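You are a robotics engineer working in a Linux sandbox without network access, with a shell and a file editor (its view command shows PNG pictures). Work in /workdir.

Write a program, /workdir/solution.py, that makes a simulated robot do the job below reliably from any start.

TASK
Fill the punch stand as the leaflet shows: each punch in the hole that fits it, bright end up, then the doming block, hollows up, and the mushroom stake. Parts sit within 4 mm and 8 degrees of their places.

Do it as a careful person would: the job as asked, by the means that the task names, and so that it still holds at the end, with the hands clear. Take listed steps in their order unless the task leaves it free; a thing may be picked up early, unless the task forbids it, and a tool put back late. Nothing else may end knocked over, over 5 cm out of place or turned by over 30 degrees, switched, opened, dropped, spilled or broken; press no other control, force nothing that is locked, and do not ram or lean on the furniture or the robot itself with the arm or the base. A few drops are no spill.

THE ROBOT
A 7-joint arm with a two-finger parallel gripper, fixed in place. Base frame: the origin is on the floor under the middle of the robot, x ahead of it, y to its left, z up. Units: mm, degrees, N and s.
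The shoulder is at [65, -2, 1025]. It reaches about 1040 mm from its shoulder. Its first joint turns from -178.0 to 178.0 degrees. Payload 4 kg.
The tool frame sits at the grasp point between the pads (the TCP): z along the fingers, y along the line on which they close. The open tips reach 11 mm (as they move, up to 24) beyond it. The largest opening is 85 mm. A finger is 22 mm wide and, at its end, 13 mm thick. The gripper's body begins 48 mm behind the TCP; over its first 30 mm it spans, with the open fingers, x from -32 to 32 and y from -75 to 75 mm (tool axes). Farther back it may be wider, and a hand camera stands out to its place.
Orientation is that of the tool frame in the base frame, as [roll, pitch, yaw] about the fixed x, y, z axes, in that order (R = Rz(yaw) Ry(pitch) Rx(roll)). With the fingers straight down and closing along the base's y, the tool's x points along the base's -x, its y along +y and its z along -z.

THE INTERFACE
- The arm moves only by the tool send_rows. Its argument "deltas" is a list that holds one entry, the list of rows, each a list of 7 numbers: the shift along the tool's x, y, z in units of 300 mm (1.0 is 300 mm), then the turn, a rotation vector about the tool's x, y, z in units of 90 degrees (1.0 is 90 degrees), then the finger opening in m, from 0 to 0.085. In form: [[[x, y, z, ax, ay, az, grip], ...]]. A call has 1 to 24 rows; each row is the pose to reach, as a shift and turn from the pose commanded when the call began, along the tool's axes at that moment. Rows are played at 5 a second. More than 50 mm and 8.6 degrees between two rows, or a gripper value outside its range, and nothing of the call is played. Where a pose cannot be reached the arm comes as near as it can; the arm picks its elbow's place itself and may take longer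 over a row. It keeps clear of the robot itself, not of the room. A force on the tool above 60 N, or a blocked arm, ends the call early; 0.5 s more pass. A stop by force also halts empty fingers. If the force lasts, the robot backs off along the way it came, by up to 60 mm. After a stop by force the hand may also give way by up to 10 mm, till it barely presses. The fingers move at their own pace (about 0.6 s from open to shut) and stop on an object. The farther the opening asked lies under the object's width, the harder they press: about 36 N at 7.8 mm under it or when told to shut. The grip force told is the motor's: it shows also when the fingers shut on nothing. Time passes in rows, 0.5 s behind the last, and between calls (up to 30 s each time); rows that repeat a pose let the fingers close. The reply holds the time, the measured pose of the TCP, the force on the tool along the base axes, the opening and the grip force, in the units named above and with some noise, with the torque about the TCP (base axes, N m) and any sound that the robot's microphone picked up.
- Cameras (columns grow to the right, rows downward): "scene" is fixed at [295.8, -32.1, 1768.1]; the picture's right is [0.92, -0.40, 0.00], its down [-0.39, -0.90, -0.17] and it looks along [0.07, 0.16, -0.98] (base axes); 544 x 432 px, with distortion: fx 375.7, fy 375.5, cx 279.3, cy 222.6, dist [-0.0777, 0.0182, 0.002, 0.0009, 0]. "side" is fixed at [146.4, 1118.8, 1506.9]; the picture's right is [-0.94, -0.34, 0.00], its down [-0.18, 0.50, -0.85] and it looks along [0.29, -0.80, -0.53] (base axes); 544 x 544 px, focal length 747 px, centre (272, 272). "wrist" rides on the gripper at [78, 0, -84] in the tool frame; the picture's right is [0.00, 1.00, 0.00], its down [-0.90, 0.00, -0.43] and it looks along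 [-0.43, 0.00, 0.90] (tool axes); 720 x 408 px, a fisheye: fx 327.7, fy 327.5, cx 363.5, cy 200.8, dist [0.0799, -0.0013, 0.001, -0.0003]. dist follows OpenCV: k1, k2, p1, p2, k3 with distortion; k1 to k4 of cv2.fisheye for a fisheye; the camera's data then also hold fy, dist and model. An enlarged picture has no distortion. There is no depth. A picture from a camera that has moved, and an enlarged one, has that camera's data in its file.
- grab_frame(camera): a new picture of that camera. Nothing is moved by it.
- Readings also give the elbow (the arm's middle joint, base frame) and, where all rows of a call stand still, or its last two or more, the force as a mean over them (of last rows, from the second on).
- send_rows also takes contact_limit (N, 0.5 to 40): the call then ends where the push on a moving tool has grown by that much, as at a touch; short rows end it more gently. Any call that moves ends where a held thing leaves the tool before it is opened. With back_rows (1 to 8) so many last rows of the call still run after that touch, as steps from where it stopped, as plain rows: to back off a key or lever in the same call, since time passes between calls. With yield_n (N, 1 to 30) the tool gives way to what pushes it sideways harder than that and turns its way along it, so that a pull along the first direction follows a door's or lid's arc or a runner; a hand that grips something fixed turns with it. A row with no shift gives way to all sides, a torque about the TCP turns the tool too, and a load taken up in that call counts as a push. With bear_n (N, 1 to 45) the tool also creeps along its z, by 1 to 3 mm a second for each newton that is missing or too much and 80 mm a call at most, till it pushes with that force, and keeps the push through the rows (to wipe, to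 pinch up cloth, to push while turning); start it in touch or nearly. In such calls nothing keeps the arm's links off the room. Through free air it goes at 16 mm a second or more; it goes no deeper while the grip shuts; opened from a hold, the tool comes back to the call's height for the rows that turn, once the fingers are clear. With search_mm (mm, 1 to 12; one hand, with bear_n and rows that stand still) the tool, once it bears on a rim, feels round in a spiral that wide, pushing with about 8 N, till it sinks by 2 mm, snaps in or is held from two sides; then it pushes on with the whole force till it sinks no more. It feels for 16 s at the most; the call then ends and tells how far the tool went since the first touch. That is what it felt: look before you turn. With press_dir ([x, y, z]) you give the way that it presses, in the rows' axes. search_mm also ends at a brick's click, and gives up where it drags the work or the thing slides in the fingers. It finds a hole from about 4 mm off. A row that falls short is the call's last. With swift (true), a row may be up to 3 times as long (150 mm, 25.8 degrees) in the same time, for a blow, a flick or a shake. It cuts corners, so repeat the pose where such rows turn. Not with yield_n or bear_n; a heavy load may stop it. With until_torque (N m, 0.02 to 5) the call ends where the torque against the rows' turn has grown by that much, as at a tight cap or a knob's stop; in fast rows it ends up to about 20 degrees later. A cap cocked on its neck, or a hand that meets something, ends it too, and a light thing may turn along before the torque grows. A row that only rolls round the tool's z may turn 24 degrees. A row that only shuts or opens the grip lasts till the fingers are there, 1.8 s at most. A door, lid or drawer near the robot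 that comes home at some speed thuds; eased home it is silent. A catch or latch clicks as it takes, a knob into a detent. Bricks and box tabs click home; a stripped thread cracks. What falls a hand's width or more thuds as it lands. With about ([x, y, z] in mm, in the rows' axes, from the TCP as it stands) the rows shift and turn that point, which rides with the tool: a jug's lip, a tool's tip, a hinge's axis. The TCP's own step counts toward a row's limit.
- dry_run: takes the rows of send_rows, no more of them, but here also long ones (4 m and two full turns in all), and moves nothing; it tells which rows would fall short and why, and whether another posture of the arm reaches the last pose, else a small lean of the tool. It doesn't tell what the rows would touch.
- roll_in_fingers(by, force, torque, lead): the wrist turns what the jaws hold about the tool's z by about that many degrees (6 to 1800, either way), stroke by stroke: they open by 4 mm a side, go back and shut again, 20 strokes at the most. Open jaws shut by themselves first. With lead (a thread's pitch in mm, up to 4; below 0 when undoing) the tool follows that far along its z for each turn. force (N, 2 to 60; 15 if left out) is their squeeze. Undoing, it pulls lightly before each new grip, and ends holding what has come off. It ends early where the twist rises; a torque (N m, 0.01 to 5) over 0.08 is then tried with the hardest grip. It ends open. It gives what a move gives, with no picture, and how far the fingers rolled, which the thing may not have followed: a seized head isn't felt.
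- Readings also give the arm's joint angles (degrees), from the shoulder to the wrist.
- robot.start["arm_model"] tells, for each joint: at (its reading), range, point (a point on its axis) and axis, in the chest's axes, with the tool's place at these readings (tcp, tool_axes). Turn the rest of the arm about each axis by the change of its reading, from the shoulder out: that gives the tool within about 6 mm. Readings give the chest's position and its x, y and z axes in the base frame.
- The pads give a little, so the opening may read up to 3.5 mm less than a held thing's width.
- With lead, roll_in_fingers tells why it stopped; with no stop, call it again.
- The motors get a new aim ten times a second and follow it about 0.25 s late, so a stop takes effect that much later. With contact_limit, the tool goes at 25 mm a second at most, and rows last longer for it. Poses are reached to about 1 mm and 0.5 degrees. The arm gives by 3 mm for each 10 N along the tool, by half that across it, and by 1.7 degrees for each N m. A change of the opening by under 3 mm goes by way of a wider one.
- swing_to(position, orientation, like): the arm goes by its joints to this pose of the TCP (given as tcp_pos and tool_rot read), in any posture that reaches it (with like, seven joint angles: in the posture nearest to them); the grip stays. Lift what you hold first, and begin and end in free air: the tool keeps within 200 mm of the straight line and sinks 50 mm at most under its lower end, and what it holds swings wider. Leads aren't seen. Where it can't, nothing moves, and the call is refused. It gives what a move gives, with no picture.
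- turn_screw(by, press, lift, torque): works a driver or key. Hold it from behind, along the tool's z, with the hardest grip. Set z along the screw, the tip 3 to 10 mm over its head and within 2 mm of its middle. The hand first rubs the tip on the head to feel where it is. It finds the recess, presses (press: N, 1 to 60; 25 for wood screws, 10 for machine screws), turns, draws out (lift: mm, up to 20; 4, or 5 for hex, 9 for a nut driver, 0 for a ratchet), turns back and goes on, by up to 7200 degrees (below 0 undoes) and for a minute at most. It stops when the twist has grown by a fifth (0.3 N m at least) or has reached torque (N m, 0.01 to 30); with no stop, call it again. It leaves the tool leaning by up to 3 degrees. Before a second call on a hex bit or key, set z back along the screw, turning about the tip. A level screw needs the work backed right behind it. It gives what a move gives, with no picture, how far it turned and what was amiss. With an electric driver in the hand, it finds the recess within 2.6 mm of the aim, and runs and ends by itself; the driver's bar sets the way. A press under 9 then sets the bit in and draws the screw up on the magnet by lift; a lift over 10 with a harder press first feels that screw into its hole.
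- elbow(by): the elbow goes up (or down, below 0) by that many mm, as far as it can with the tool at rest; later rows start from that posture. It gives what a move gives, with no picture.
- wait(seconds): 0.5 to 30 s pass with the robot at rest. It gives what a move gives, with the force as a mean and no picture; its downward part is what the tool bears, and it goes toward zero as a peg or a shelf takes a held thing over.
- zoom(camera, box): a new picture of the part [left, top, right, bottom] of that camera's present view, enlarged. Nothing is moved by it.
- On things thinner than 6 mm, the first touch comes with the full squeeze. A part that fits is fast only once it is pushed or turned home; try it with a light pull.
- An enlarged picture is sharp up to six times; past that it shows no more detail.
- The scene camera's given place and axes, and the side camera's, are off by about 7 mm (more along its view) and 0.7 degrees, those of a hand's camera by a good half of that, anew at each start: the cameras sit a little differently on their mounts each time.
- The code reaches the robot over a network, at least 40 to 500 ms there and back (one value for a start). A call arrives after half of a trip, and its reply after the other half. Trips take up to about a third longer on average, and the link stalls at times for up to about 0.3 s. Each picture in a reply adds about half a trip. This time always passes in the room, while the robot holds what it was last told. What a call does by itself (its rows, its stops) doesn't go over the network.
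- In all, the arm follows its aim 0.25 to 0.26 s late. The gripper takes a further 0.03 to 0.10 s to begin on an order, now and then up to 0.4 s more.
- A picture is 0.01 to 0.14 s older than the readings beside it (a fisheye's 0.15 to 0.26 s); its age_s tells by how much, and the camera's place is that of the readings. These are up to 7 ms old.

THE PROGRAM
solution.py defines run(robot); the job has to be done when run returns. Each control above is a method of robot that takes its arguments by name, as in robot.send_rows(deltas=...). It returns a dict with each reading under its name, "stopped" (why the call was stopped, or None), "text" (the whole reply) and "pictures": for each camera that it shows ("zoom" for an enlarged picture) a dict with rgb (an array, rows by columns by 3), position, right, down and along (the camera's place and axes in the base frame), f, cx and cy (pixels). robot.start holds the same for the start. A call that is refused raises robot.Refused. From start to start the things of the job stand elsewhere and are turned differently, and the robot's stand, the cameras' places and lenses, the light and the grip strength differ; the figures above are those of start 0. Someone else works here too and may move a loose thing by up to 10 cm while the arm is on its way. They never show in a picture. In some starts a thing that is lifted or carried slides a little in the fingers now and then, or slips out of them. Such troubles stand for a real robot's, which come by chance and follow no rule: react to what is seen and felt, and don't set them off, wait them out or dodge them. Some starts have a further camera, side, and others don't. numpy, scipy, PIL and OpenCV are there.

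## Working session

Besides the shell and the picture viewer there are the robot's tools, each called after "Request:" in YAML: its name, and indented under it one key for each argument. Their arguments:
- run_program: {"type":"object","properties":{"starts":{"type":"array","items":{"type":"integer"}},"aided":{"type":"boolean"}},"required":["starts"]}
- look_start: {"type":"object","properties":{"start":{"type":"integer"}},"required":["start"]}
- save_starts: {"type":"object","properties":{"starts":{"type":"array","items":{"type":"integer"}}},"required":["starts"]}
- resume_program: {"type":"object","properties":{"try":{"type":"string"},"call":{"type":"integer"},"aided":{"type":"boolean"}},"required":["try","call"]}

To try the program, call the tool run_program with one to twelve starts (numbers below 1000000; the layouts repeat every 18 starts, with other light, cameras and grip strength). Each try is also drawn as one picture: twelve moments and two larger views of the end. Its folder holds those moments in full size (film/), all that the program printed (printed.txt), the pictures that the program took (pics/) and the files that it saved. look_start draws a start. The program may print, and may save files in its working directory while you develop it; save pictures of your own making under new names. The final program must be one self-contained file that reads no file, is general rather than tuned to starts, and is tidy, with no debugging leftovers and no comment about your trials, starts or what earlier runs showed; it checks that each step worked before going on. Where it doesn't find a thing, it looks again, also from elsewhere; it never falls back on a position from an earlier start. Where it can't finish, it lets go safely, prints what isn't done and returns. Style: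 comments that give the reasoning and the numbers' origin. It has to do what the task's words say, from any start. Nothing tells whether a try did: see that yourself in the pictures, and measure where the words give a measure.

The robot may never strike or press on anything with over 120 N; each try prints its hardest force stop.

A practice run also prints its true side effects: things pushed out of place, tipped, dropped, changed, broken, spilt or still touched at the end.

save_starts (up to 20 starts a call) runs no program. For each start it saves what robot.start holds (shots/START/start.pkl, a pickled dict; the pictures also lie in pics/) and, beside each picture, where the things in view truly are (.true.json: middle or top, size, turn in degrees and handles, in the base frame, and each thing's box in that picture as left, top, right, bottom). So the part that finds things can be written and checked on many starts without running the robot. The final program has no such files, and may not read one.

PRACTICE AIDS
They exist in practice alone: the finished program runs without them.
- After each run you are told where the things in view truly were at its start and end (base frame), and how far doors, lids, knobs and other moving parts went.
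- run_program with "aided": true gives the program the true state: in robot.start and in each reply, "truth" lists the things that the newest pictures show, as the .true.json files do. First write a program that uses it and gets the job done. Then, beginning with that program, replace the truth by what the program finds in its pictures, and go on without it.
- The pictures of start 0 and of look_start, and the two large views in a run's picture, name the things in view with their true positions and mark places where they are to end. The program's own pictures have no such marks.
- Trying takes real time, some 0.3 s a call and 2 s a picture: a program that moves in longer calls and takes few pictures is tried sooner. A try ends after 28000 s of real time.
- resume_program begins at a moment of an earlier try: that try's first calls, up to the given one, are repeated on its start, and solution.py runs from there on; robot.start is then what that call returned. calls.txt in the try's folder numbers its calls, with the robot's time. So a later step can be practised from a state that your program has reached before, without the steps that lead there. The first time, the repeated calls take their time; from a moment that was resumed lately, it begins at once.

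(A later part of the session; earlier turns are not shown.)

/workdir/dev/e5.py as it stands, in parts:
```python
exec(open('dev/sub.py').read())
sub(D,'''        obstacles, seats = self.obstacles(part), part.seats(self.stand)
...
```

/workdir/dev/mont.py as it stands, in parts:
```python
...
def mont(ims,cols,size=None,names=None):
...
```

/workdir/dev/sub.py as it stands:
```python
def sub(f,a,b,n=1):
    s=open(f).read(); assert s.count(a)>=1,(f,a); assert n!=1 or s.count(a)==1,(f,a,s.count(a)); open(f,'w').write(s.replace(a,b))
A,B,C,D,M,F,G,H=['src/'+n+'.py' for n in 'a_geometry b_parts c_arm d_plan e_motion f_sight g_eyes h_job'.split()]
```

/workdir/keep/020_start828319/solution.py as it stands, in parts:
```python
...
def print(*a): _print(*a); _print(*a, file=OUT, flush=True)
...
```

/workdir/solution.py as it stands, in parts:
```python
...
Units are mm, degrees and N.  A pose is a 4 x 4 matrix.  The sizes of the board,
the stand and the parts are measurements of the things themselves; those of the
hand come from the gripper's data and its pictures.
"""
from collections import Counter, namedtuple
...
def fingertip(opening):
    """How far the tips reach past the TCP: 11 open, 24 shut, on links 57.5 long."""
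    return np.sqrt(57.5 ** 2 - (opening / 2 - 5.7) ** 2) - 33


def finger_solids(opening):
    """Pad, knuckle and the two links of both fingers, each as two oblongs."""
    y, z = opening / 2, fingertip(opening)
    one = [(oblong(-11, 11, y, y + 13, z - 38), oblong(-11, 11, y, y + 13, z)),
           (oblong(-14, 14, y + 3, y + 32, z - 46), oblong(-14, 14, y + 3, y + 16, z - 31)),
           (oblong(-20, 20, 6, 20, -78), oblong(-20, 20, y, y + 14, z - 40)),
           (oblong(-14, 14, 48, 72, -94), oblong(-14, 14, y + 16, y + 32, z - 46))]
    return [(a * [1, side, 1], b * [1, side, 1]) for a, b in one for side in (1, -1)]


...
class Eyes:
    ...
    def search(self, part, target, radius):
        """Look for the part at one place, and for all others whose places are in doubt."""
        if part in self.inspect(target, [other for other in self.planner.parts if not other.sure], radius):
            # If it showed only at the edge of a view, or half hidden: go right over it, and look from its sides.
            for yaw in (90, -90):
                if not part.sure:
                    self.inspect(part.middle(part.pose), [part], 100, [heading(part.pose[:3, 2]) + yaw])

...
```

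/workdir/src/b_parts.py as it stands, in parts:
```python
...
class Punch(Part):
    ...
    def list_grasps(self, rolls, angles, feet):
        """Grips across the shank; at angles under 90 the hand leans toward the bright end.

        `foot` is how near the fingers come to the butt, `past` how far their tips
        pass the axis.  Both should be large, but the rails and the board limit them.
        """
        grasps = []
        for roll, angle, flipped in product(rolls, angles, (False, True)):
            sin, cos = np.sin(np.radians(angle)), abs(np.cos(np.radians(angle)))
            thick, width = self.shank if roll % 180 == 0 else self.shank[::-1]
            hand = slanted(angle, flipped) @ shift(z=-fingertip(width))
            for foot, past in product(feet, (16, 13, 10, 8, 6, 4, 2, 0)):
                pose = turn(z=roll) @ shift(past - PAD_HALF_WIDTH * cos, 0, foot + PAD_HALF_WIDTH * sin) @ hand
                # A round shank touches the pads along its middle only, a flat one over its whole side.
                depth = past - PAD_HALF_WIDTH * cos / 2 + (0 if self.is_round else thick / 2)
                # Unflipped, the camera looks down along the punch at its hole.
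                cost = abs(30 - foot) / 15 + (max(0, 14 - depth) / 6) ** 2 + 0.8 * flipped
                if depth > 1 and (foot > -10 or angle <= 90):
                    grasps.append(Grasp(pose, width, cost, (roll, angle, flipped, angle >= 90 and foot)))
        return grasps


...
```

```bash
cd /workdir && python3 - <<'EOF'
exec(open('dev/sub.py').read())
sub(A,'''the stand and the parts are measurements of the things themselves; those of the
hand come from the gripper's data and its pictures.
''','''the stand and the parts are measurements of the things themselves; those of the
hand come from the gripper's data and from measuring its fingers.
''')
sub(B,'''                if depth > 1 and (foot > -10 or angle <= 90):
''','''                # With the hand leaning out past the butt, the last grip would have only a pad's corner on the shank.
                if depth > 1 and (foot > min(feet) or angle <= 90):
''')
sub(A,'''    """Pad, knuckle and the two links of both fingers, each as two oblongs."""
    y, z = opening / 2, fingertip(opening)
    knuckle = z - 26 - 0.22 * opening       # it swings down toward the tips as the fingers shut
''','''    """Pad, knuckle and the two links of both fingers, each as two oblongs."""
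    y, z = opening / 2, fingertip(opening)
    knuckle = z - 26 - 0.22 * opening       # 26 behind the tip when shut, 45 when open
''')
EOF
cat src/*.py > solution.py && cp solution.py bak/final_d.py && rm -rf bak/src_f && cp -r src bak/src_f && awk 'length>120' solution.py; wc -l solution.py; md5sum solution.py
python3 - <<'EOF'
import ast,re,collections
s=open('/workdir/solution.py').read(); t=ast.parse(s)
names=collections.Counter(re.findall(r'[A-Za-z_][A-Za-z_0-9]*',s))
for n in ast.walk(t):
    if isinstance(n,(ast.FunctionDef,ast.ClassDef)) and names[n.name]<2: print('unused',n.name)
    if isinstance(n,ast.Name) and isinstance(n.ctx,ast.Store) and names[n.id]<2: print('unused var',n.id)
    if isinstance(n,ast.Attribute) and isinstance(n.ctx,ast.Store) and names[n.attr]<2: print('unused attr',n.attr)
print([x%18 for x in (839420,840531,851642,862753,873864,884975,895086,906197,917209,928322,939430,950541)])
print([l for l in s.split('\n') if re.search(r'trial|start \d|earlier run|debug|open\(|pickle|truth',l)])
EOF
```

```text
1720 solution.py
77836b93ffbc1b9eb332bdd1d8605483  solution.py
[8, 3, 8, 13, 0, 5, 0, 5, 1, 8, 10, 15]
[]
```

Request:
run_program:
  starts: [840000,840001,840002,840003,840004,840005,840006,840007,840008,840009,840010,840011]

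```text
start 840000: the program ran to its end; ended at 992 s after 490 calls; force stops 0; side effects: none; picture: runs/033_start840000/film.png
truly, at the start (base frame, mm): medium doming punch middle [557.0, 428.0, 767.0], turned -90.0 degrees; narrow liner middle [544.0, 381.0, 763.0], turned 90.0 degrees; broad planisher middle [552.0, 333.0, 763.0], turned -90.0 degrees; tiny doming punch middle [553.0, 284.0, 764.0], turned -90.0 degrees; wide liner middle [552.0, -81.0, 765.0], turned -90.0 degrees; big doming punch middle [539.0, -131.0, 769.0], turned 90.0 degrees; slim planisher middle [550.0, -177.0, 762.0], turned -90.0 degrees; small doming punch middle [539.0, -226.0, 765.0], turned 90.0 degrees; doming block middle [658.0, 341.0, 758.0], turned -20.0 degrees; mushroom stake middle [697.0, -128.0, 791.0], turned -90.0 degrees; punch stand middle [577.0, 102.0, 767.0], turned -90.0 degrees
truly, at the end (base frame, mm): medium doming punch middle [624.0, 78.0, 810.0], turned 1.0 degrees; narrow liner middle [577.0, 192.0, 806.0], turned -90.0 degrees; broad planisher middle [577.0, 27.0, 809.0], turned -90.0 degrees; tiny doming punch middle [623.0, 187.0, 806.0], turned -139.0 degrees; wide liner middle [577.0, 142.0, 809.0], turned -90.0 degrees; big doming punch middle [624.0, 18.0, 813.0], turned -41.0 degrees; slim planisher middle [578.0, 88.0, 806.0], turned -90.0 degrees; small doming punch middle [624.0, 135.0, 808.0], turned -41.0 degrees; doming block middle [527.0, 155.0, 793.0], turned -90.0 degrees; mushroom stake middle [528.0, 47.0, 806.0], turned -90.0 degrees; punch stand middle [577.0, 102.0, 767.0], turned -90.0 degrees; green work board middle [602.0, 102.0, 749.0], turned -90.0 degrees; leaflet middle [900.0, 91.0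, 863.0], turned -90.0 degrees
The stand is filled.

start 840001: the program ran to its end; ended at 943 s after 467 calls; force stops 0; side effects: none; picture: runs/033_start840001/film.png
truly, at the start (base frame, mm): medium doming punch middle [407.0, 528.0, 767.0], turned -90.0 degrees; narrow liner middle [394.0, 481.0, 763.0], turned 90.0 degrees; broad planisher middle [402.0, 433.0, 763.0], turned -90.0 degrees; tiny doming punch middle [403.0, 384.0, 764.0], turned -90.0 degrees; wide liner middle [402.0, 19.0, 765.0], turned -90.0 degrees; big doming punch middle [389.0, -31.0, 769.0], turned 90.0 degrees; slim planisher middle [400.0, -77.0, 762.0], turned -90.0 degrees; small doming punch middle [389.0, -126.0, 765.0], turned 90.0 degrees; doming block middle [459.0, 599.0, 743.0], turned 5.0 degrees; mushroom stake middle [547.0, -28.0, 791.0], turned -90.0 degrees; punch stand middle [427.0, 202.0, 767.0], turned -90.0 degrees; green work board middle [452.0, 202.0, 749.0], turned -90.0 degrees; leaflet middle [760.0, 212.0, 863.0], turned -88.0 degrees
truly, at the end (base frame, mm): medium doming punch middle [474.0, 178.0, 810.0], turned 1.0 degrees; narrow liner middle [427.0, 293.0, 806.0], turned -91.0 degrees; broad planisher middle [428.0, 127.0, 809.0], turned -90.0 degrees; tiny doming punch middle [474.0, 287.0, 806.0], turned -119.0 degrees; wide liner middle [427.0, 242.0, 809.0], turned -90.0 degrees; big doming punch middle [474.0, 117.0, 813.0], turned -22.0 degrees; slim planisher middle [428.0, 188.0, 806.0], turned -90.0 degrees; small doming punch middle [474.0, 234.0, 808.0], turned 19.0 degrees; doming block middle [377.0, 254.0, 793.0], turned -90.0 degrees; mushroom stake middle [378.0, 147.0, 806.0], turned -90.0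 degrees; punch stand middle [427.0, 202.0, 767.0], turned -90.0 degrees; green work board middle [452.0, 202.0, 749.0], turned -90.0 degrees; leaflet middle [760.0, 212.0, 863.0], turned -88.0 degrees
The stand is filled.

start 840002: the program ran to its end; ended at 904 s after 442 calls; force stops 0; side effects: none; picture: runs/033_start840002/film.png
truly, at the start (base frame, mm): medium doming punch middle [767.0, 49.0, 767.0], turned -135.0 degrees; narrow liner middle [725.0, 26.0, 763.0], turned 45.0 degrees; broad planisher middle [696.0, -14.0, 763.0], turned -135.0 degrees; tiny doming punch middle [663.0, -49.0, 764.0], turned -135.0 degrees; wide liner middle [404.0, -306.0, 765.0], turned -135.0 degrees; big doming punch middle [359.0, -332.0, 769.0], turned 45.0 degrees; slim planisher middle [334.0, -372.0, 762.0], turned -135.0 degrees; small doming punch middle [291.0, -399.0, 765.0], turned 45.0 degrees; doming block middle [609.0, -337.0, 758.0], turned -138.0 degrees; mushroom stake middle [473.0, -442.0, 791.0], turned -135.0 degrees; punch stand middle [551.0, -195.0, 767.0], turned -135.0 degrees; green work board middle [568.0, -212.0, 749.0], turned -135.0 degrees
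truly, at the end (base frame, mm): medium doming punch middle [567.0, -246.0, 810.0], turned -24.0 degrees; narrow liner middle [615.0, -132.0, 806.0], turned -134.0 degrees; broad planisher middle [499.0, -248.0, 809.0], turned -135.0 degrees; tiny doming punch middle [644.0, -167.0, 806.0], turned -164.0 degrees; wide liner middle [579.0, -167.0, 809.0], turned -135.0 degrees; big doming punch middle [524.0, -288.0, 813.0], turned -86.0 degrees; slim planisher middle [541.0, -205.0, 806.0], turned -135.0 degrees; small doming punch middle [606.0, -205.0, 808.0], turned -66.0 degrees; doming block middle [553.0, -124.0, 793.0], turned -134.0 degrees; mushroom stake middle [477.0, -199.0, 806.0], turned -135.0 degrees; punch stand middle [551.0, -195.0, 767.0], turned -135.0 degrees; green work board middle [568.0, -212.0, 749.0], turned -135.0 degrees
The stand is filled.

start 840003: the program ran to its end; ended at 908 s after 484 calls; force stops 0; side effects: none; picture: runs/033_start840003/film.png
truly, at the start (base frame, mm): medium doming punch middle [457.0, 428.0, 767.0], turned -90.0 degrees; narrow liner middle [444.0, 381.0, 763.0], turned 90.0 degrees; broad planisher middle [452.0, 333.0, 763.0], turned -90.0 degrees; tiny doming punch middle [453.0, 284.0, 764.0], turned -90.0 degrees; wide liner middle [452.0, -81.0, 765.0], turned -90.0 degrees; big doming punch middle [439.0, -131.0, 769.0], turned 90.0 degrees; slim planisher middle [450.0, -177.0, 762.0], turned -90.0 degrees; small doming punch middle [439.0, -226.0, 765.0], turned 90.0 degrees; doming block middle [537.0, 273.0, 758.0], turned 3.0 degrees; mushroom stake middle [597.0, -128.0, 791.0], turned -90.0 degrees; punch stand middle [477.0, 102.0, 767.0], turned -90.0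 degrees; green work board middle [502.0, 102.0, 749.0], turned -90.0 degrees
truly, at the end (base frame, mm): medium doming punch middle [524.0, 77.0, 810.0], turned 1.0 degrees; narrow liner middle [478.0, 192.0, 806.0], turned -90.0 degrees; broad planisher middle [478.0, 27.0, 809.0], turned -90.0 degrees; tiny doming punch middle [524.0, 187.0, 806.0], turned -138.0 degrees; wide liner middle [477.0, 142.0, 809.0], turned -90.0 degrees; big doming punch middle [525.0, 17.0, 813.0], turned -41.0 degrees; slim planisher middle [477.0, 88.0, 806.0], turned -90.0 degrees; small doming punch middle [524.0, 134.0, 808.0], turned -22.0 degrees; doming block middle [427.0, 154.0, 793.0], turned -90.0 degrees; mushroom stake middle [428.0, 48.0, 806.0], turned -90.0 degrees; punch stand middle [477.0, 102.0, 767.0], turned -90.0 degrees; green work board middle [502.0, 102.0, 749.0], turned -90.0 degrees
The stand is filled.

start 840004: the program ran to its end; ended at 942 s after 494 calls; force stops 0; side effects: none; picture: runs/033_start840004/film.png
truly, at the start (base frame, mm): medium doming punch middle [507.0, 378.0, 767.0], turned -90.0 degrees; narrow liner middle [494.0, 331.0, 763.0], turned 90.0 degrees; broad planisher middle [502.0, 283.0, 763.0], turned -90.0 degrees; tiny doming punch middle [503.0, 234.0, 764.0], turned -90.0 degrees; wide liner middle [502.0, -131.0, 765.0], turned -90.0 degrees; big doming punch middle [489.0, -181.0, 769.0], turned 90.0 degrees; slim planisher middle [500.0, -227.0, 762.0], turned -90.0 degrees; small doming punch middle [489.0, -276.0, 765.0], turned 90.0 degrees; doming block middle [720.0, 343.0, 758.0], turned -94.0 degrees; mushroom stake middle [647.0, -178.0, 791.0], turned -90.0 degrees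; punch stand middle [527.0, 52.0, 767.0], turned -90.0 degrees; green work board middle [552.0, 52.0, 749.0], turned -90.0 degrees
truly, at the end (base frame, mm): medium doming punch middle [574.0, 27.0, 810.0], turned 2.0 degrees; narrow liner middle [528.0, 142.0, 806.0], turned -90.0 degrees; broad planisher middle [528.0, -22.0, 809.0], turned -90.0 degrees; tiny doming punch middle [574.0, 138.0, 806.0], turned -138.0 degrees; wide liner middle [527.0, 92.0, 809.0], turned -90.0 degrees; big doming punch middle [574.0, -33.0, 813.0], turned -42.0 degrees; slim planisher middle [528.0, 37.0, 806.0], turned -90.0 degrees; small doming punch middle [574.0, 84.0, 808.0], turned -41.0 degrees; doming block middle [477.0, 104.0, 793.0], turned -90.0 degrees; mushroom stake middle [478.0, -3.0, 806.0], turned -90.0 degrees; punch stand middle [527.0, 52.0, 767.0], turned -90.0 degrees; green work board middle [552.0, 52.0, 749.0], turned -90.0 degrees
doming block: it slipped out of the fingers
The stand is filled.

start 840005: the program ran to its end; ended at 981 s after 470 calls; force stops 0; side effects: none; picture: runs/033_start840005/film.png
truly, at the start (base frame, mm): medium doming punch middle [457.0, 378.0, 767.0], turned -90.0 degrees; narrow liner middle [444.0, 331.0, 763.0], turned 90.0 degrees; broad planisher middle [452.0, 283.0, 763.0], turned -90.0 degrees; tiny doming punch middle [453.0, 234.0, 764.0], turned -90.0 degrees; wide liner middle [452.0, -131.0, 765.0], turned -90.0 degrees; big doming punch middle [439.0, -181.0, 769.0], turned 90.0 degrees; slim planisher middle [450.0, -227.0, 762.0], turned -90.0 degrees; small doming punch middle [439.0, -276.0, 765.0], turned 90.0 degrees; doming block middle [472.0, 450.0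, 743.0], turned -1.0 degrees; mushroom stake middle [597.0, -178.0, 791.0], turned -90.0 degrees; punch stand middle [477.0, 52.0, 767.0], turned -90.0 degrees; green work board middle [502.0, 52.0, 749.0], turned -90.0 degrees; leaflet middle [825.0, 70.0, 863.0], turned -91.0 degrees
truly, at the end (base frame, mm): medium doming punch middle [524.0, 27.0, 810.0], turned 1.0 degrees; narrow liner middle [478.0, 142.0, 806.0], turned -89.0 degrees; broad planisher middle [478.0, -23.0, 809.0], turned -90.0 degrees; tiny doming punch middle [524.0, 137.0, 806.0], turned -137.0 degrees; wide liner middle [477.0, 92.0, 809.0], turned -90.0 degrees; big doming punch middle [525.0, -33.0, 813.0], turned -41.0 degrees; slim planisher middle [478.0, 38.0, 806.0], turned -90.0 degrees; small doming punch middle [524.0, 84.0, 808.0], turned -41.0 degrees; doming block middle [428.0, 104.0, 793.0], turned -91.0 degrees; mushroom stake middle [428.0, -3.0, 806.0], turned -91.0 degrees; punch stand middle [477.0, 52.0, 767.0], turned -90.0 degrees; green work board middle [502.0, 52.0, 749.0], turned -90.0 degrees
The stand is filled.

start 840006: the program ran to its end; ended at 940 s after 472 calls; force stops 0; side effects: none; picture: runs/033_start840006/film.png
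truly, at the start (base frame, mm): medium doming punch middle [457.0, 428.0, 767.0], turned -90.0 degrees; narrow liner middle [444.0, 381.0, 763.0], turned 90.0 degrees; broad planisher middle [452.0, 333.0, 763.0], turned -90.0 degrees; tiny doming punch middle [453.0, 284.0, 764.0], turned -90.0 degrees; wide liner middle [452.0, -81.0, 765.0], turned -90.0 degrees; big doming punch middle [439.0, -131.0, 769.0], turned 90.0 degrees; slim planisher middle [450.0, -177.0, 762.0], turned -90.0 degrees; small doming punch middle [439.0, -226.0, 765.0], turned 90.0 degrees; doming block middle [653.0, 399.0, 758.0], turned -82.0 degrees; mushroom stake middle [597.0, -128.0, 791.0], turned -90.0 degrees; punch stand middle [477.0, 102.0, 767.0], turned -90.0 degrees; green work board middle [502.0, 102.0, 749.0], turned -90.0 degrees
truly, at the end (base frame, mm): medium doming punch middle [523.0, 78.0, 810.0], turned 2.0 degrees; narrow liner middle [478.0, 193.0, 806.0], turned -90.0 degrees; broad planisher middle [477.0, 27.0, 809.0], turned -90.0 degrees; tiny doming punch middle [524.0, 187.0, 806.0], turned -138.0 degrees; wide liner middle [477.0, 142.0, 809.0], turned -90.0 degrees; big doming punch middle [524.0, 18.0, 813.0], turned -41.0 degrees; slim planisher middle [478.0, 88.0, 806.0], turned -90.0 degrees; small doming punch middle [524.0, 135.0, 808.0], turned -21.0 degrees; doming block middle [427.0, 155.0, 793.0], turned -90.0 degrees; mushroom stake middle [428.0, 48.0, 806.0], turned -90.0 degrees; punch stand middle [477.0, 102.0, 767.0], turned -90.0 degrees; green work board middle [502.0, 102.0, 749.0], turned -90.0 degrees
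The stand is filled.

start 840007: the program ran to its end; ended at 1195 s after 603 calls; force stops 0; side effects: none; picture: runs/033_start840007/film.png
truly, at the start (base frame, mm): medium doming punch middle [507.0, 528.0, 767.0], turned -90.0 degrees; narrow liner middle [494.0, 481.0, 763.0], turned 90.0 degrees; broad planisher middle [502.0, 433.0, 763.0], turned -90.0 degrees; tiny doming punch middle [503.0, 384.0, 764.0], turned -90.0 degrees; wide liner middle [502.0, 19.0, 765.0], turned -90.0 degrees; big doming punch middle [489.0, -31.0, 769.0], turned 90.0 degrees; slim planisher middle [500.0, -77.0, 762.0], turned -90.0 degrees; small doming punch middle [489.0, -126.0, 765.0], turned 90.0 degrees; doming block middle [408.0, 412.0, 758.0], turned 79.0 degrees; mushroom stake middle [647.0, -28.0, 791.0], turned -90.0 degrees; punch stand middle [527.0, 202.0, 767.0], turned -90.0 degrees; green work board middle [552.0, 202.0, 749.0], turned -90.0 degrees
truly, at the end (base frame, mm): medium doming punch middle [574.0, 177.0, 810.0], turned 2.0 degrees; narrow liner middle [527.0, 293.0, 806.0], turned 90.0 degrees; broad planisher middle [527.0, 127.0, 809.0], turned -90.0 degrees; tiny doming punch middle [574.0, 287.0, 806.0], turned -118.0 degrees; wide liner middle [527.0, 243.0, 809.0], turned -90.0 degrees; big doming punch middle [574.0, 117.0, 813.0], turned -41.0 degrees; slim planisher middle [527.0, 188.0, 806.0], turned -90.0 degrees; small doming punch middle [573.0, 235.0, 808.0], turned -20.0 degrees; doming block middle [479.0, 255.0, 793.0], turned -90.0 degrees; mushroom stake middle [477.0, 148.0, 806.0], turned -90.0 degrees; punch stand middle [527.0, 202.0, 767.0], turned -90.0 degrees; green work board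 middle [552.0, 202.0, 749.0], turned -90.0 degrees; leaflet middle [867.0, 177.0, 863.0], turned -88.0 degrees
narrow liner: the hand is kept from where it should go
The stand is filled.

start 840008: the program ran to its end; ended at 928 s after 492 calls; force stops 0; side effects: none; picture: runs/033_start840008/film.png
truly, at the start (base frame, mm): medium doming punch middle [557.0, 478.0, 767.0], turned -90.0 degrees; narrow liner middle [544.0, 431.0, 763.0], turned 90.0 degrees; broad planisher middle [552.0, 383.0, 763.0], turned -90.0 degrees; tiny doming punch middle [553.0, 334.0, 764.0], turned -90.0 degrees; wide liner middle [552.0, -31.0, 765.0], turned -90.0 degrees; big doming punch middle [539.0, -81.0, 769.0], turned 90.0 degrees; slim planisher middle [550.0, -127.0, 762.0], turned -90.0 degrees; small doming punch middle [539.0, -176.0, 765.0], turned 90.0 degrees; doming block middle [728.0, 360.0, 758.0], turned -42.0 degrees; mushroom stake middle [697.0, -78.0, 791.0], turned -90.0 degrees
truly, at the end (base frame, mm): medium doming punch middle [624.0, 127.0, 810.0], turned 2.0 degrees; narrow liner middle [577.0, 242.0, 806.0], turned -90.0 degrees; broad planisher middle [578.0, 77.0, 809.0], turned -89.0 degrees; tiny doming punch middle [624.0, 237.0, 806.0], turned -139.0 degrees; wide liner middle [578.0, 192.0, 809.0], turned -89.0 degrees; big doming punch middle [624.0, 68.0, 813.0], turned -41.0 degrees; slim planisher middle [577.0, 138.0, 806.0], turned -90.0 degrees; small doming punch middle [624.0, 185.0, 808.0], turned -40.0 degrees; doming block middle [528.0, 205.0, 793.0], turned -90.0 degrees; mushroom stake middle [528.0, 97.0, 806.0], turned -90.0 degrees; punch stand middle [577.0, 152.0, 767.0],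 turned -90.0 degrees; green work board middle [602.0, 152.0, 749.0], turned -90.0 degrees; leaflet middle [921.0, 130.0, 863.0], turned -92.0 degrees
The stand is filled.

start 840009: the program ran to its end; ended at 1092 s after 559 calls; force stops 0; side effects: none; picture: runs/033_start840009/film.png
truly, at the start (base frame, mm): medium doming punch middle [457.0, 378.0, 767.0], turned -90.0 degrees; narrow liner middle [444.0, 331.0, 763.0], turned 90.0 degrees; broad planisher middle [452.0, 283.0, 763.0], turned -90.0 degrees; tiny doming punch middle [453.0, 234.0, 764.0], turned -90.0 degrees; wide liner middle [452.0, -131.0, 765.0], turned -90.0 degrees; big doming punch middle [439.0, -181.0, 769.0], turned 90.0 degrees; slim planisher middle [450.0, -227.0, 762.0], turned -90.0 degrees; small doming punch middle [439.0, -276.0, 765.0], turned 90.0 degrees; doming block middle [348.0, 334.0, 758.0], turned 166.0 degrees; mushroom stake middle [597.0, -178.0, 791.0], turned -90.0 degrees; punch stand middle [477.0, 52.0, 767.0], turned -90.0 degrees; blue name plate middle [467.0, 555.0, 766.0], turned -90.0 degrees; red name plate middle [515.0, 555.0, 766.0], turned -90.0 degrees; green work board middle [502.0, 52.0, 749.0], turned -90.0 degrees; yellow name plate middle [563.0, 555.0, 766.0], turned -90.0 degrees; plate block middle [515.0, 555.0, 740.0], turned -90.0 degrees
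truly, at the end (base frame, mm): medium doming punch middle [524.0, 27.0, 810.0], turned 1.0 degrees; narrow liner middle [478.0, 143.0, 806.0], turned -90.0 degrees; broad planisher middle [478.0, -22.0, 809.0], turned -89.0 degrees; tiny doming punch middle [524.0, 138.0, 806.0], turned 112.0 degrees; wide liner middle [478.0, 92.0, 809.0], turned -89.0 degrees; big doming punch middle [524.0, -33.0, 813.0], turned -41.0 degrees; slim planisher middle [477.0, 38.0, 806.0], turned -90.0 degrees; small doming punch middle [524.0, 84.0, 808.0], turned -41.0 degrees; doming block middle [427.0, 104.0, 793.0], turned -90.0 degrees; mushroom stake middle [428.0, -3.0, 806.0], turned -89.0 degrees; punch stand middle [477.0, 52.0, 767.0], turned -90.0 degrees; green work board middle [502.0, 52.0, 749.0], turned -90.0 degrees
tiny doming punch: it slipped out of the fingers
wide liner: it does not seem to lie as it did
slim planisher: it does not seem to lie as it did
broad planisher: it slipped out of the fingers
broad planisher: it slipped out of the fingers
The stand is filled.

start 840010: the program ran to its end; ended at 1034 s after 522 calls; force stops 0; side effects: none; picture: runs/033_start840010/film.png
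truly, at the start (base frame, mm): medium doming punch middle [357.0, 628.0, 767.0], turned -90.0 degrees; narrow liner middle [344.0, 581.0, 763.0], turned 90.0 degrees; broad planisher middle [352.0, 533.0, 763.0], turned -90.0 degrees; tiny doming punch middle [353.0, 484.0, 764.0], turned -90.0 degrees; wide liner middle [352.0, 119.0, 765.0], turned -90.0 degrees; big doming punch middle [339.0, 69.0, 769.0], turned 90.0 degrees; slim planisher middle [349.0, 23.0, 762.0], turned -90.0 degrees; small doming punch middle [339.0, -26.0, 765.0], turned 90.0 degrees; doming block middle [555.0, 588.0, 758.0], turned 72.0 degrees; mushroom stake middle [497.0, 72.0, 791.0], turned -90.0 degrees; punch stand middle [377.0, 302.0, 767.0], turned -90.0 degrees; green work board middle [402.0, 302.0, 749.0], turned -90.0 degrees
truly, at the end (base frame, mm): medium doming punch middle [424.0, 277.0, 810.0], turned 61.0 degrees; narrow liner middle [377.0, 393.0, 806.0], turned -89.0 degrees; broad planisher middle [378.0, 227.0, 809.0], turned -90.0 degrees; tiny doming punch middle [424.0, 387.0, 806.0], turned -117.0 degrees; wide liner middle [377.0, 343.0, 809.0], turned -90.0 degrees; big doming punch middle [423.0, 217.0, 813.0], turned -21.0 degrees; slim planisher middle [377.0, 287.0, 806.0], turned -90.0 degrees; small doming punch middle [423.0, 334.0, 808.0], turned 20.0 degrees; doming block middle [328.0, 354.0, 793.0], turned -90.0 degrees; mushroom stake middle [327.0, 248.0, 806.0], turned -90.0 degrees; punch stand middle [377.0, 302.0, 767.0], turned -90.0 degrees; green work board middle [402.0, 302.0, 749.0], turned -90.0 degrees; leaflet middle [717.0, 336.0, 863.0], turned -93.0 degrees
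medium doming punch: it slipped out of the fingers
The stand is filled.

start 840011: the program ran to its end; ended at 887 s after 462 calls; force stops 0; side effects: none; picture: runs/033_start840011/film.png
truly, at the start (base frame, mm): medium doming punch middle [507.0, 428.0, 767.0], turned -90.0 degrees; narrow liner middle [494.0, 381.0, 763.0], turned 90.0 degrees; broad planisher middle [502.0, 333.0, 763.0], turned -90.0 degrees; tiny doming punch middle [503.0, 284.0, 764.0], turned -90.0 degrees; wide liner middle [502.0, -81.0, 765.0], turned -90.0 degrees; big doming punch middle [489.0, -131.0, 769.0], turned 90.0 degrees; slim planisher middle [500.0, -177.0, 762.0], turned -90.0 degrees; small doming punch middle [489.0, -226.0, 765.0], turned 90.0 degrees; doming block middle [707.0, 159.0, 758.0], turned -156.0 degrees; mushroom stake middle [647.0, -128.0, 791.0], turned -90.0 degrees; punch stand middle [527.0, 102.0, 767.0], turned -90.0 degrees; green work board middle [552.0, 102.0, 749.0], turned -90.0 degrees; leaflet middle [859.0, 29.0, 863.0], turned -89.0 degrees
truly, at the end (base frame, mm): medium doming punch middle [575.0, 77.0, 810.0], turned 1.0 degrees; narrow liner middle [528.0, 192.0, 806.0], turned -90.0 degrees; broad planisher middle [528.0, 27.0, 809.0], turned -90.0 degrees; tiny doming punch middle [574.0, 188.0, 806.0], turned -139.0 degrees; wide liner middle [527.0, 142.0, 809.0], turned -90.0 degrees; big doming punch middle [574.0, 17.0, 813.0], turned -42.0 degrees; slim planisher middle [528.0, 87.0, 806.0], turned -90.0 degrees; small doming punch middle [574.0, 135.0, 808.0], turned -41.0 degrees; doming block middle [479.0, 154.0, 793.0], turned -90.0 degrees; mushroom stake middle [478.0, 47.0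, 806.0], turned -90.0 degrees; punch stand middle [527.0, 102.0, 767.0], turned -90.0 degrees; green work board middle [552.0, 102.0, 749.0], turned -90.0 degrees; leaflet middle [859.0, 29.0, 863.0], turned -89.0 degrees
slim planisher: it slipped out of the fingers
The stand is filled.
```

```bash
cd /workdir && ls runs/033_start840000 runs/033_start840000/film; cat dev/endpics.py; python3 dev/endpics.py 033; python3 -c "
from PIL import Image; print(Image.open('/tmp/ends.png').size)"
```

```text
runs/033_start840000:
calls.txt
film
film.png
pics
printed.txt
solution.py

runs/033_start840000/film:
00_0s.png
01_28s.png
02_69s.png
03_122s.png
04_178s.png
05_249s.png
06_312s.png
07_432s.png
08_544s.png
09_676s.png
10_927s.png
11_992s.png
import sys,glob,os,cv2,numpy as np
tiles=[]
for d in sorted(sum([glob.glob(f'runs/{r}_start*') for r in sys.argv[1:]],[])):
    f=sorted(glob.glob(d+'/pics/*zoom*.png'),key=lambda p:int(os.path.basename(p).split('_')[0]))[-1]
    im=cv2.imread(f); h,w=im.shape[:2]; s=400/max(h,w); im=cv2.resize(im,None,fx=s,fy=s,interpolation=cv2.INTER_AREA)
    t=np.zeros((400,400,3),np.uint8); t[:im.shape[0],:im.shape[1]]=im; cv2.putText(t,d.split('start')[1],(5,22),0,.8,(0,255,255),2); tiles.append(t)
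while len(tiles)%4: tiles.append(np.zeros_like(tiles[0]))
cv2.imwrite('/tmp/ends.png',np.vstack([np.hstack(tiles[i:i+4]) for i in range(0,len(tiles),4)]))
(1600, 1200)
```

View /tmp/ends.png

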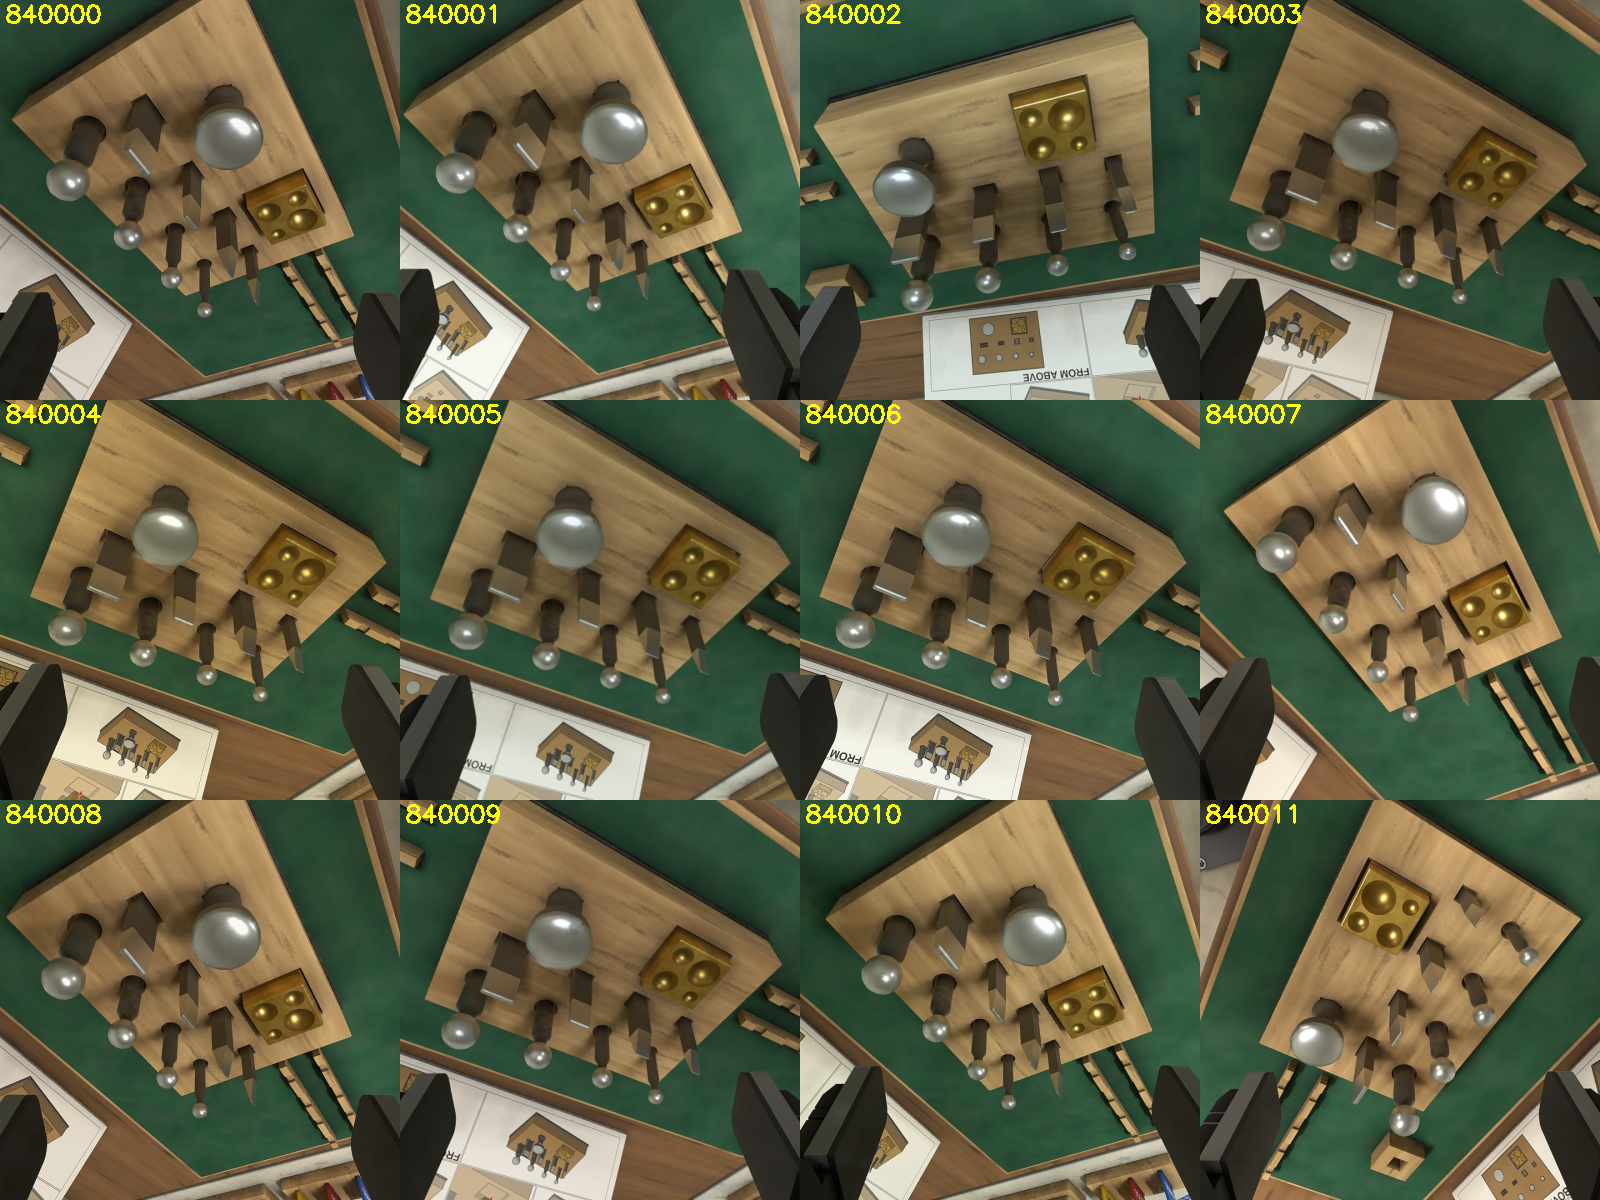

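```bash
cd /workdir && head -5 runs/033_start840007/calls.txt | cut -c1-250; grep -n -i "stop" runs/033_start840007/calls.txt | cut -c1-220 | head -20; awk 'NR>225 && NR<330' runs/033_start840007/calls.txt | cut -c1-120 | paste -sd' ' | fold -w 220
```

```text
1 0.8 s zoom
2 4.6 s swing_to
3 5.8 s wait
4 6.0 s zoom
5 9.8 s swing_to
226 496.1 s send_rows 227 497.5 s swing_to 228 500.1 s swing_to 229 503.5 s swing_to 230 506.4 s swing_to 231 507.7 s swing_to 232 508.9 s wait 233 509.1 s zoom 234 511.7 s send_rows 235 512.8 s send_rows 236 513.8 s sen
d_rows 237 515.9 s send_rows 238 517.4 s send_rows 239 519.3 s send_rows 240 520.4 s swing_to 241 522.7 s swing_to 242 525.0 s swing_to 243 527.2 s swing_to 244 529.5 s swing_to 245 531.8 s swing_to 246 534.1 s swing_to 
247 536.4 s swing_to 248 537.5 s wait 249 537.7 s zoom 250 539.5 s send_rows 251 540.7 s wait 252 540.9 s zoom 253 546.4 s swing_to 254 548.7 s swing_to 255 551.0 s swing_to 256 553.4 s swing_to 257 555.7 s swing_to 258 
558.0 s swing_to 259 560.3 s swing_to 260 562.6 s swing_to 261 564.9 s swing_to 262 566.0 s swing_to 263 567.2 s wait 264 567.3 s zoom 265 569.1 s send_rows 266 570.3 s wait 267 570.5 s zoom 268 574.0 s send_rows 269 575
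.1 s send_rows 270 577.5 s send_rows 271 579.0 s send_rows 272 580.5 s swing_to 273 581.7 s wait 274 581.9 s zoom 275 583.7 s send_rows 276 584.9 s wait 277 585.0 s zoom 278 588.8 s send_rows 279 591.1 s send_rows 280 59
2.6 s send_rows 281 594.1 s swing_to 282 595.3 s wait 283 595.4 s zoom 284 597.2 s send_rows 285 598.4 s wait 286 598.6 s zoom 287 605.8 s swing_to 288 607.9 s swing_to 289 609.9 s swing_to 290 611.9 s swing_to 291 614.1
 s swing_to 292 616.3 s swing_to 293 617.8 s swing_to 294 619.0 s wait 295 619.1 s zoom 296 620.9 s send_rows 297 622.1 s wait 298 622.3 s zoom 299 626.4 s send_rows 300 627.4 s send_rows 301 628.5 s send_rows 302 629.6 
s send_rows 303 635.7 s swing_to 304 636.8 s wait 305 637.0 s zoom 306 638.8 s send_rows 307 640.0 s wait 308 640.2 s zoom 309 643.5 s send_rows 310 644.6 s send_rows 311 645.7 s send_rows 312 646.7 s send_rows 313 648.4
 s send_rows 314 649.5 s send_rows 315 654.8 s swing_to 316 655.9 s wait 317 656.1 s zoom 318 657.9 s send_rows 319 659.1 s wait 320 659.3 s zoom 321 663.5 s swing_to 322 665.3 s swing_to 323 667.1 s swing_to 324 669.0 s
 swing_to 325 670.7 s swing_to 326 672.3 s swing_to 327 673.7 s swing_to 328 674.9 s wait 329 675.1 s zoom
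```

```bash
cd /workdir && cat src/*.py dev/trace.py > solution.py
```

```text
(no output)
```

Request:
run_program:
  starts: [840007]
  aided: true

```text
start 840007: the program ran to its end; ended at 1006 s after 502 calls; force stops 0; side effects: none; picture: runs/034_start840007/film.png
truly, at the start (base frame, mm): medium doming punch middle [507.0, 528.0, 767.0], turned -90.0 degrees; narrow liner middle [494.0, 481.0, 763.0], turned 90.0 degrees; broad planisher middle [502.0, 433.0, 763.0], turned -90.0 degrees; tiny doming punch middle [503.0, 384.0, 764.0], turned -90.0 degrees; wide liner middle [502.0, 19.0, 765.0], turned -90.0 degrees; big doming punch middle [489.0, -31.0, 769.0], turned 90.0 degrees; slim planisher middle [500.0, -77.0, 762.0], turned -90.0 degrees; small doming punch middle [489.0, -126.0, 765.0], turned 90.0 degrees; doming block middle [408.0, 412.0, 758.0], turned 79.0 degrees; mushroom stake middle [647.0, -28.0, 791.0], turned -90.0 degrees; punch stand middle [527.0, 202.0, 767.0], turned -90.0 degrees; green work board middle [552.0, 202.0, 749.0], turned -90.0 degrees
truly, at the end (base frame, mm): medium doming punch middle [573.0, 177.0, 810.0], turned 21.0 degrees; narrow liner middle [527.0, 292.0, 806.0], turned -90.0 degrees; broad planisher middle [528.0, 127.0, 809.0], turned -90.0 degrees; tiny doming punch middle [574.0, 287.0, 806.0], turned -118.0 degrees; wide liner middle [527.0, 242.0, 809.0], turned -90.0 degrees; big doming punch middle [574.0, 118.0, 813.0], turned -41.0 degrees; slim planisher middle [527.0, 188.0, 806.0], turned -90.0 degrees; small doming punch middle [574.0, 235.0, 808.0], turned -19.0 degrees; doming block middle [477.0, 255.0, 793.0], turned -90.0 degrees; mushroom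 stake middle [477.0, 147.0, 806.0], turned -90.0 degrees; punch stand middle [527.0, 202.0, 767.0], turned -90.0 degrees; green work board middle [552.0, 202.0, 749.0], turned -90.0 degrees; leaflet middle [867.0, 177.0, 863.0], turned -88.0 degrees
The stand is filled.
```

```bash
cd /workdir && cp bak/final_d.py solution.py; awk '/PLAN narrow/{f=1} /PLAN wide/{f=0} f' runs/034_start840007/trace.txt | cut -c1-230
```

```text
 511.5 PLAN narrow liner seat (0, 72, False, False) tip [ 6.6 38.5] cost 0.2 short 2.0 [  52.   46.   -6.   80. -155.  -43.  -73.] [ 57.  57.  -7. 127. -61. -79.  -0.] 0 s
 535.0   confirm #37 ok 0.97 84 [-0.7 -0.4  0.1] [ 0.1 -0.   2.1] err [ 0.2  0.5 -0.2] tilt 90 yaw 90.0
 544.3   lifted w 9.1 of 9 [ 0.1 -0.  -0.1] [0.  0.2 0. ]
 555.3   grasp #38 1 q0 0.85 q1 0.85 best 0.85 [ 0.8 -0.8  0.7] [-0.1  0.  -1.1] w 9.1 err [1.4 0.4 0.3] tilt -> err [ 0.5 -0.4 -0.3] tilt 0 yaw -91.0
 555.3   stand ok 0.89 49 [ 0.1 -1.1  0. ]
 560.2   lowered True short 2.0 left [ 0.5 -0.   1.6] F [-0.2, -0.6, -0.4]
 566.3   confirm #39 ok 0.94 61 [ 0.6 -1.3  0.2] [ 0.1  0.  -0.5] err [-0.2  0.4 -0.2] tilt 0 yaw -90.0
```

```bash
cd /workdir && ls runs/033_start840007/pics | grep png | sed -n '30,62p' | paste -sd' '; awk 'NR>=329 && NR<420' runs/033_start840007/calls.txt | cut -c1-120 | sed 's/ s / /; s/send_rows/R/; s/swing_to/S/; s/wait/w/' | paste -sd',' | fold -w 220; cat dev/mont.py
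```

```text
167_zoom.png 176_zoom.png 192_zoom.png 200_zoom.png 204_zoom.png 208_zoom.png 222_zoom.png 230_zoom.png 239_zoom.png 255_zoom.png 261_zoom.png 270_zoom.png 287_zoom.png 290_zoom.png 303_zoom.png 306_zoom.png 313_zoom.png 317_zoom.png 323_zoom.png 326_zoom.png 336_zoom.png 339_zoom.png 346_zoom.png 349_zoom.png 359_zoom.png 362_zoom.png 371_zoom.png 374_zoom.png 385_zoom.png 391_zoom.png 396_zoom.png 410_zoom.png 413_zoom.png
329 675.1 zoom,330 676.9 R,331 678.0 w,332 678.2 zoom,333 681.3 R,334 684.0 R,335 685.5 R,336 689.0 R,337 690.9 R,338 693.5 S,339 696.3 S,340 698.1 R,341 699.3 w,342 699.5 zoom,343 703.1 S,344 706.7 S,345 710.2 S,346 713
.7 S,347 714.8 w,348 715.0 zoom,349 721.5 R,350 724.5 S,351 725.7 w,352 725.9 zoom,353 728.5 R,354 729.5 R,355 731.6 R,356 733.1 R,357 735.0 R,358 736.1 S,359 738.4 S,360 740.6 S,361 742.8 S,362 745.0 S,363 747.2 S,364 7
49.4 S,365 750.6 w,366 750.8 zoom,367 752.6 R,368 753.8 w,369 754.0 zoom,370 756.8 R,371 758.0 R,372 760.6 R,373 779.5 R,374 781.8 R,375 785.3 R,376 786.5 w,377 786.6 zoom,378 788.6 R,379 789.6 S,380 792.8 S,381 796.3 S,
382 799.1 S,383 800.1 S,384 801.3 w,385 801.5 zoom,386 804.1 R,387 805.2 R,388 807.2 R,389 808.7 R,390 810.6 R,391 811.9 S,392 813.8 S,393 816.0 S,394 818.4 S,395 820.9 S,396 823.1 S,397 825.1 S,398 826.1 S,399 827.3 w,4
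00 827.5 zoom,401 829.3 R,402 830.4 w,403 830.6 zoom,404 834.0 R,405 837.6 R,406 840.0 R,407 843.5 R,408 844.6 w,409 844.8 zoom,410 853.0 R,411 854.1 S,412 857.0 S,413 860.5 S,414 863.9 S,415 866.4 S,416 867.5 S,417 868.
6 w,418 868.8 zoom,419 871.4 R
import cv2,numpy as np,pickle,sys
def mont(ims,cols,size=None,names=None):
    h=max(i.shape[0] for i in ims); w=max(i.shape[1] for i in ims)
    out=[]
    for k,i in enumerate(ims):
        c=np.zeros((h,w,3),np.uint8); c[:i.shape[0],:i.shape[1]]=i
        if size: c=cv2.resize(c,(size,size*h//w),interpolation=cv2.INTER_AREA)
        if names: cv2.putText(c,str(names[k]),(4,16),0,0.55,(0,255,255),1)
        out.append(c)
    while len(out)%cols: out.append(np.zeros_like(out[0]))
    return np.vstack([np.hstack(out[i:i+cols]) for i in range(0,len(out),cols)])
if __name__=='__main__':
    L=dict(pickle.load(open(sys.argv[1],'rb')))
    names=[n for n in sys.argv[5:] if n in L]
    cv2.imwrite(sys.argv[2],mont([list(L[n]['pictures'].values())[0]['rgb'][...,::-1] for n in names],int(sys.argv[3]),int(sys.argv[4]),names))
```

```bash
cd /workdir && python3 - <<'EOF'
import sys,cv2; sys.path.insert(0,'dev'); from mont import mont
n=[270,287,290,303,306,313,317,323,326,336,339,346,349,359,362,371,374,385,391,396]
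cv2.imwrite('/tmp/m.png',mont([cv2.imread(f'runs/033_start840007/pics/{k}_zoom.png') for k in n],5,340,n))
EOF
```

```text
(no output)
```

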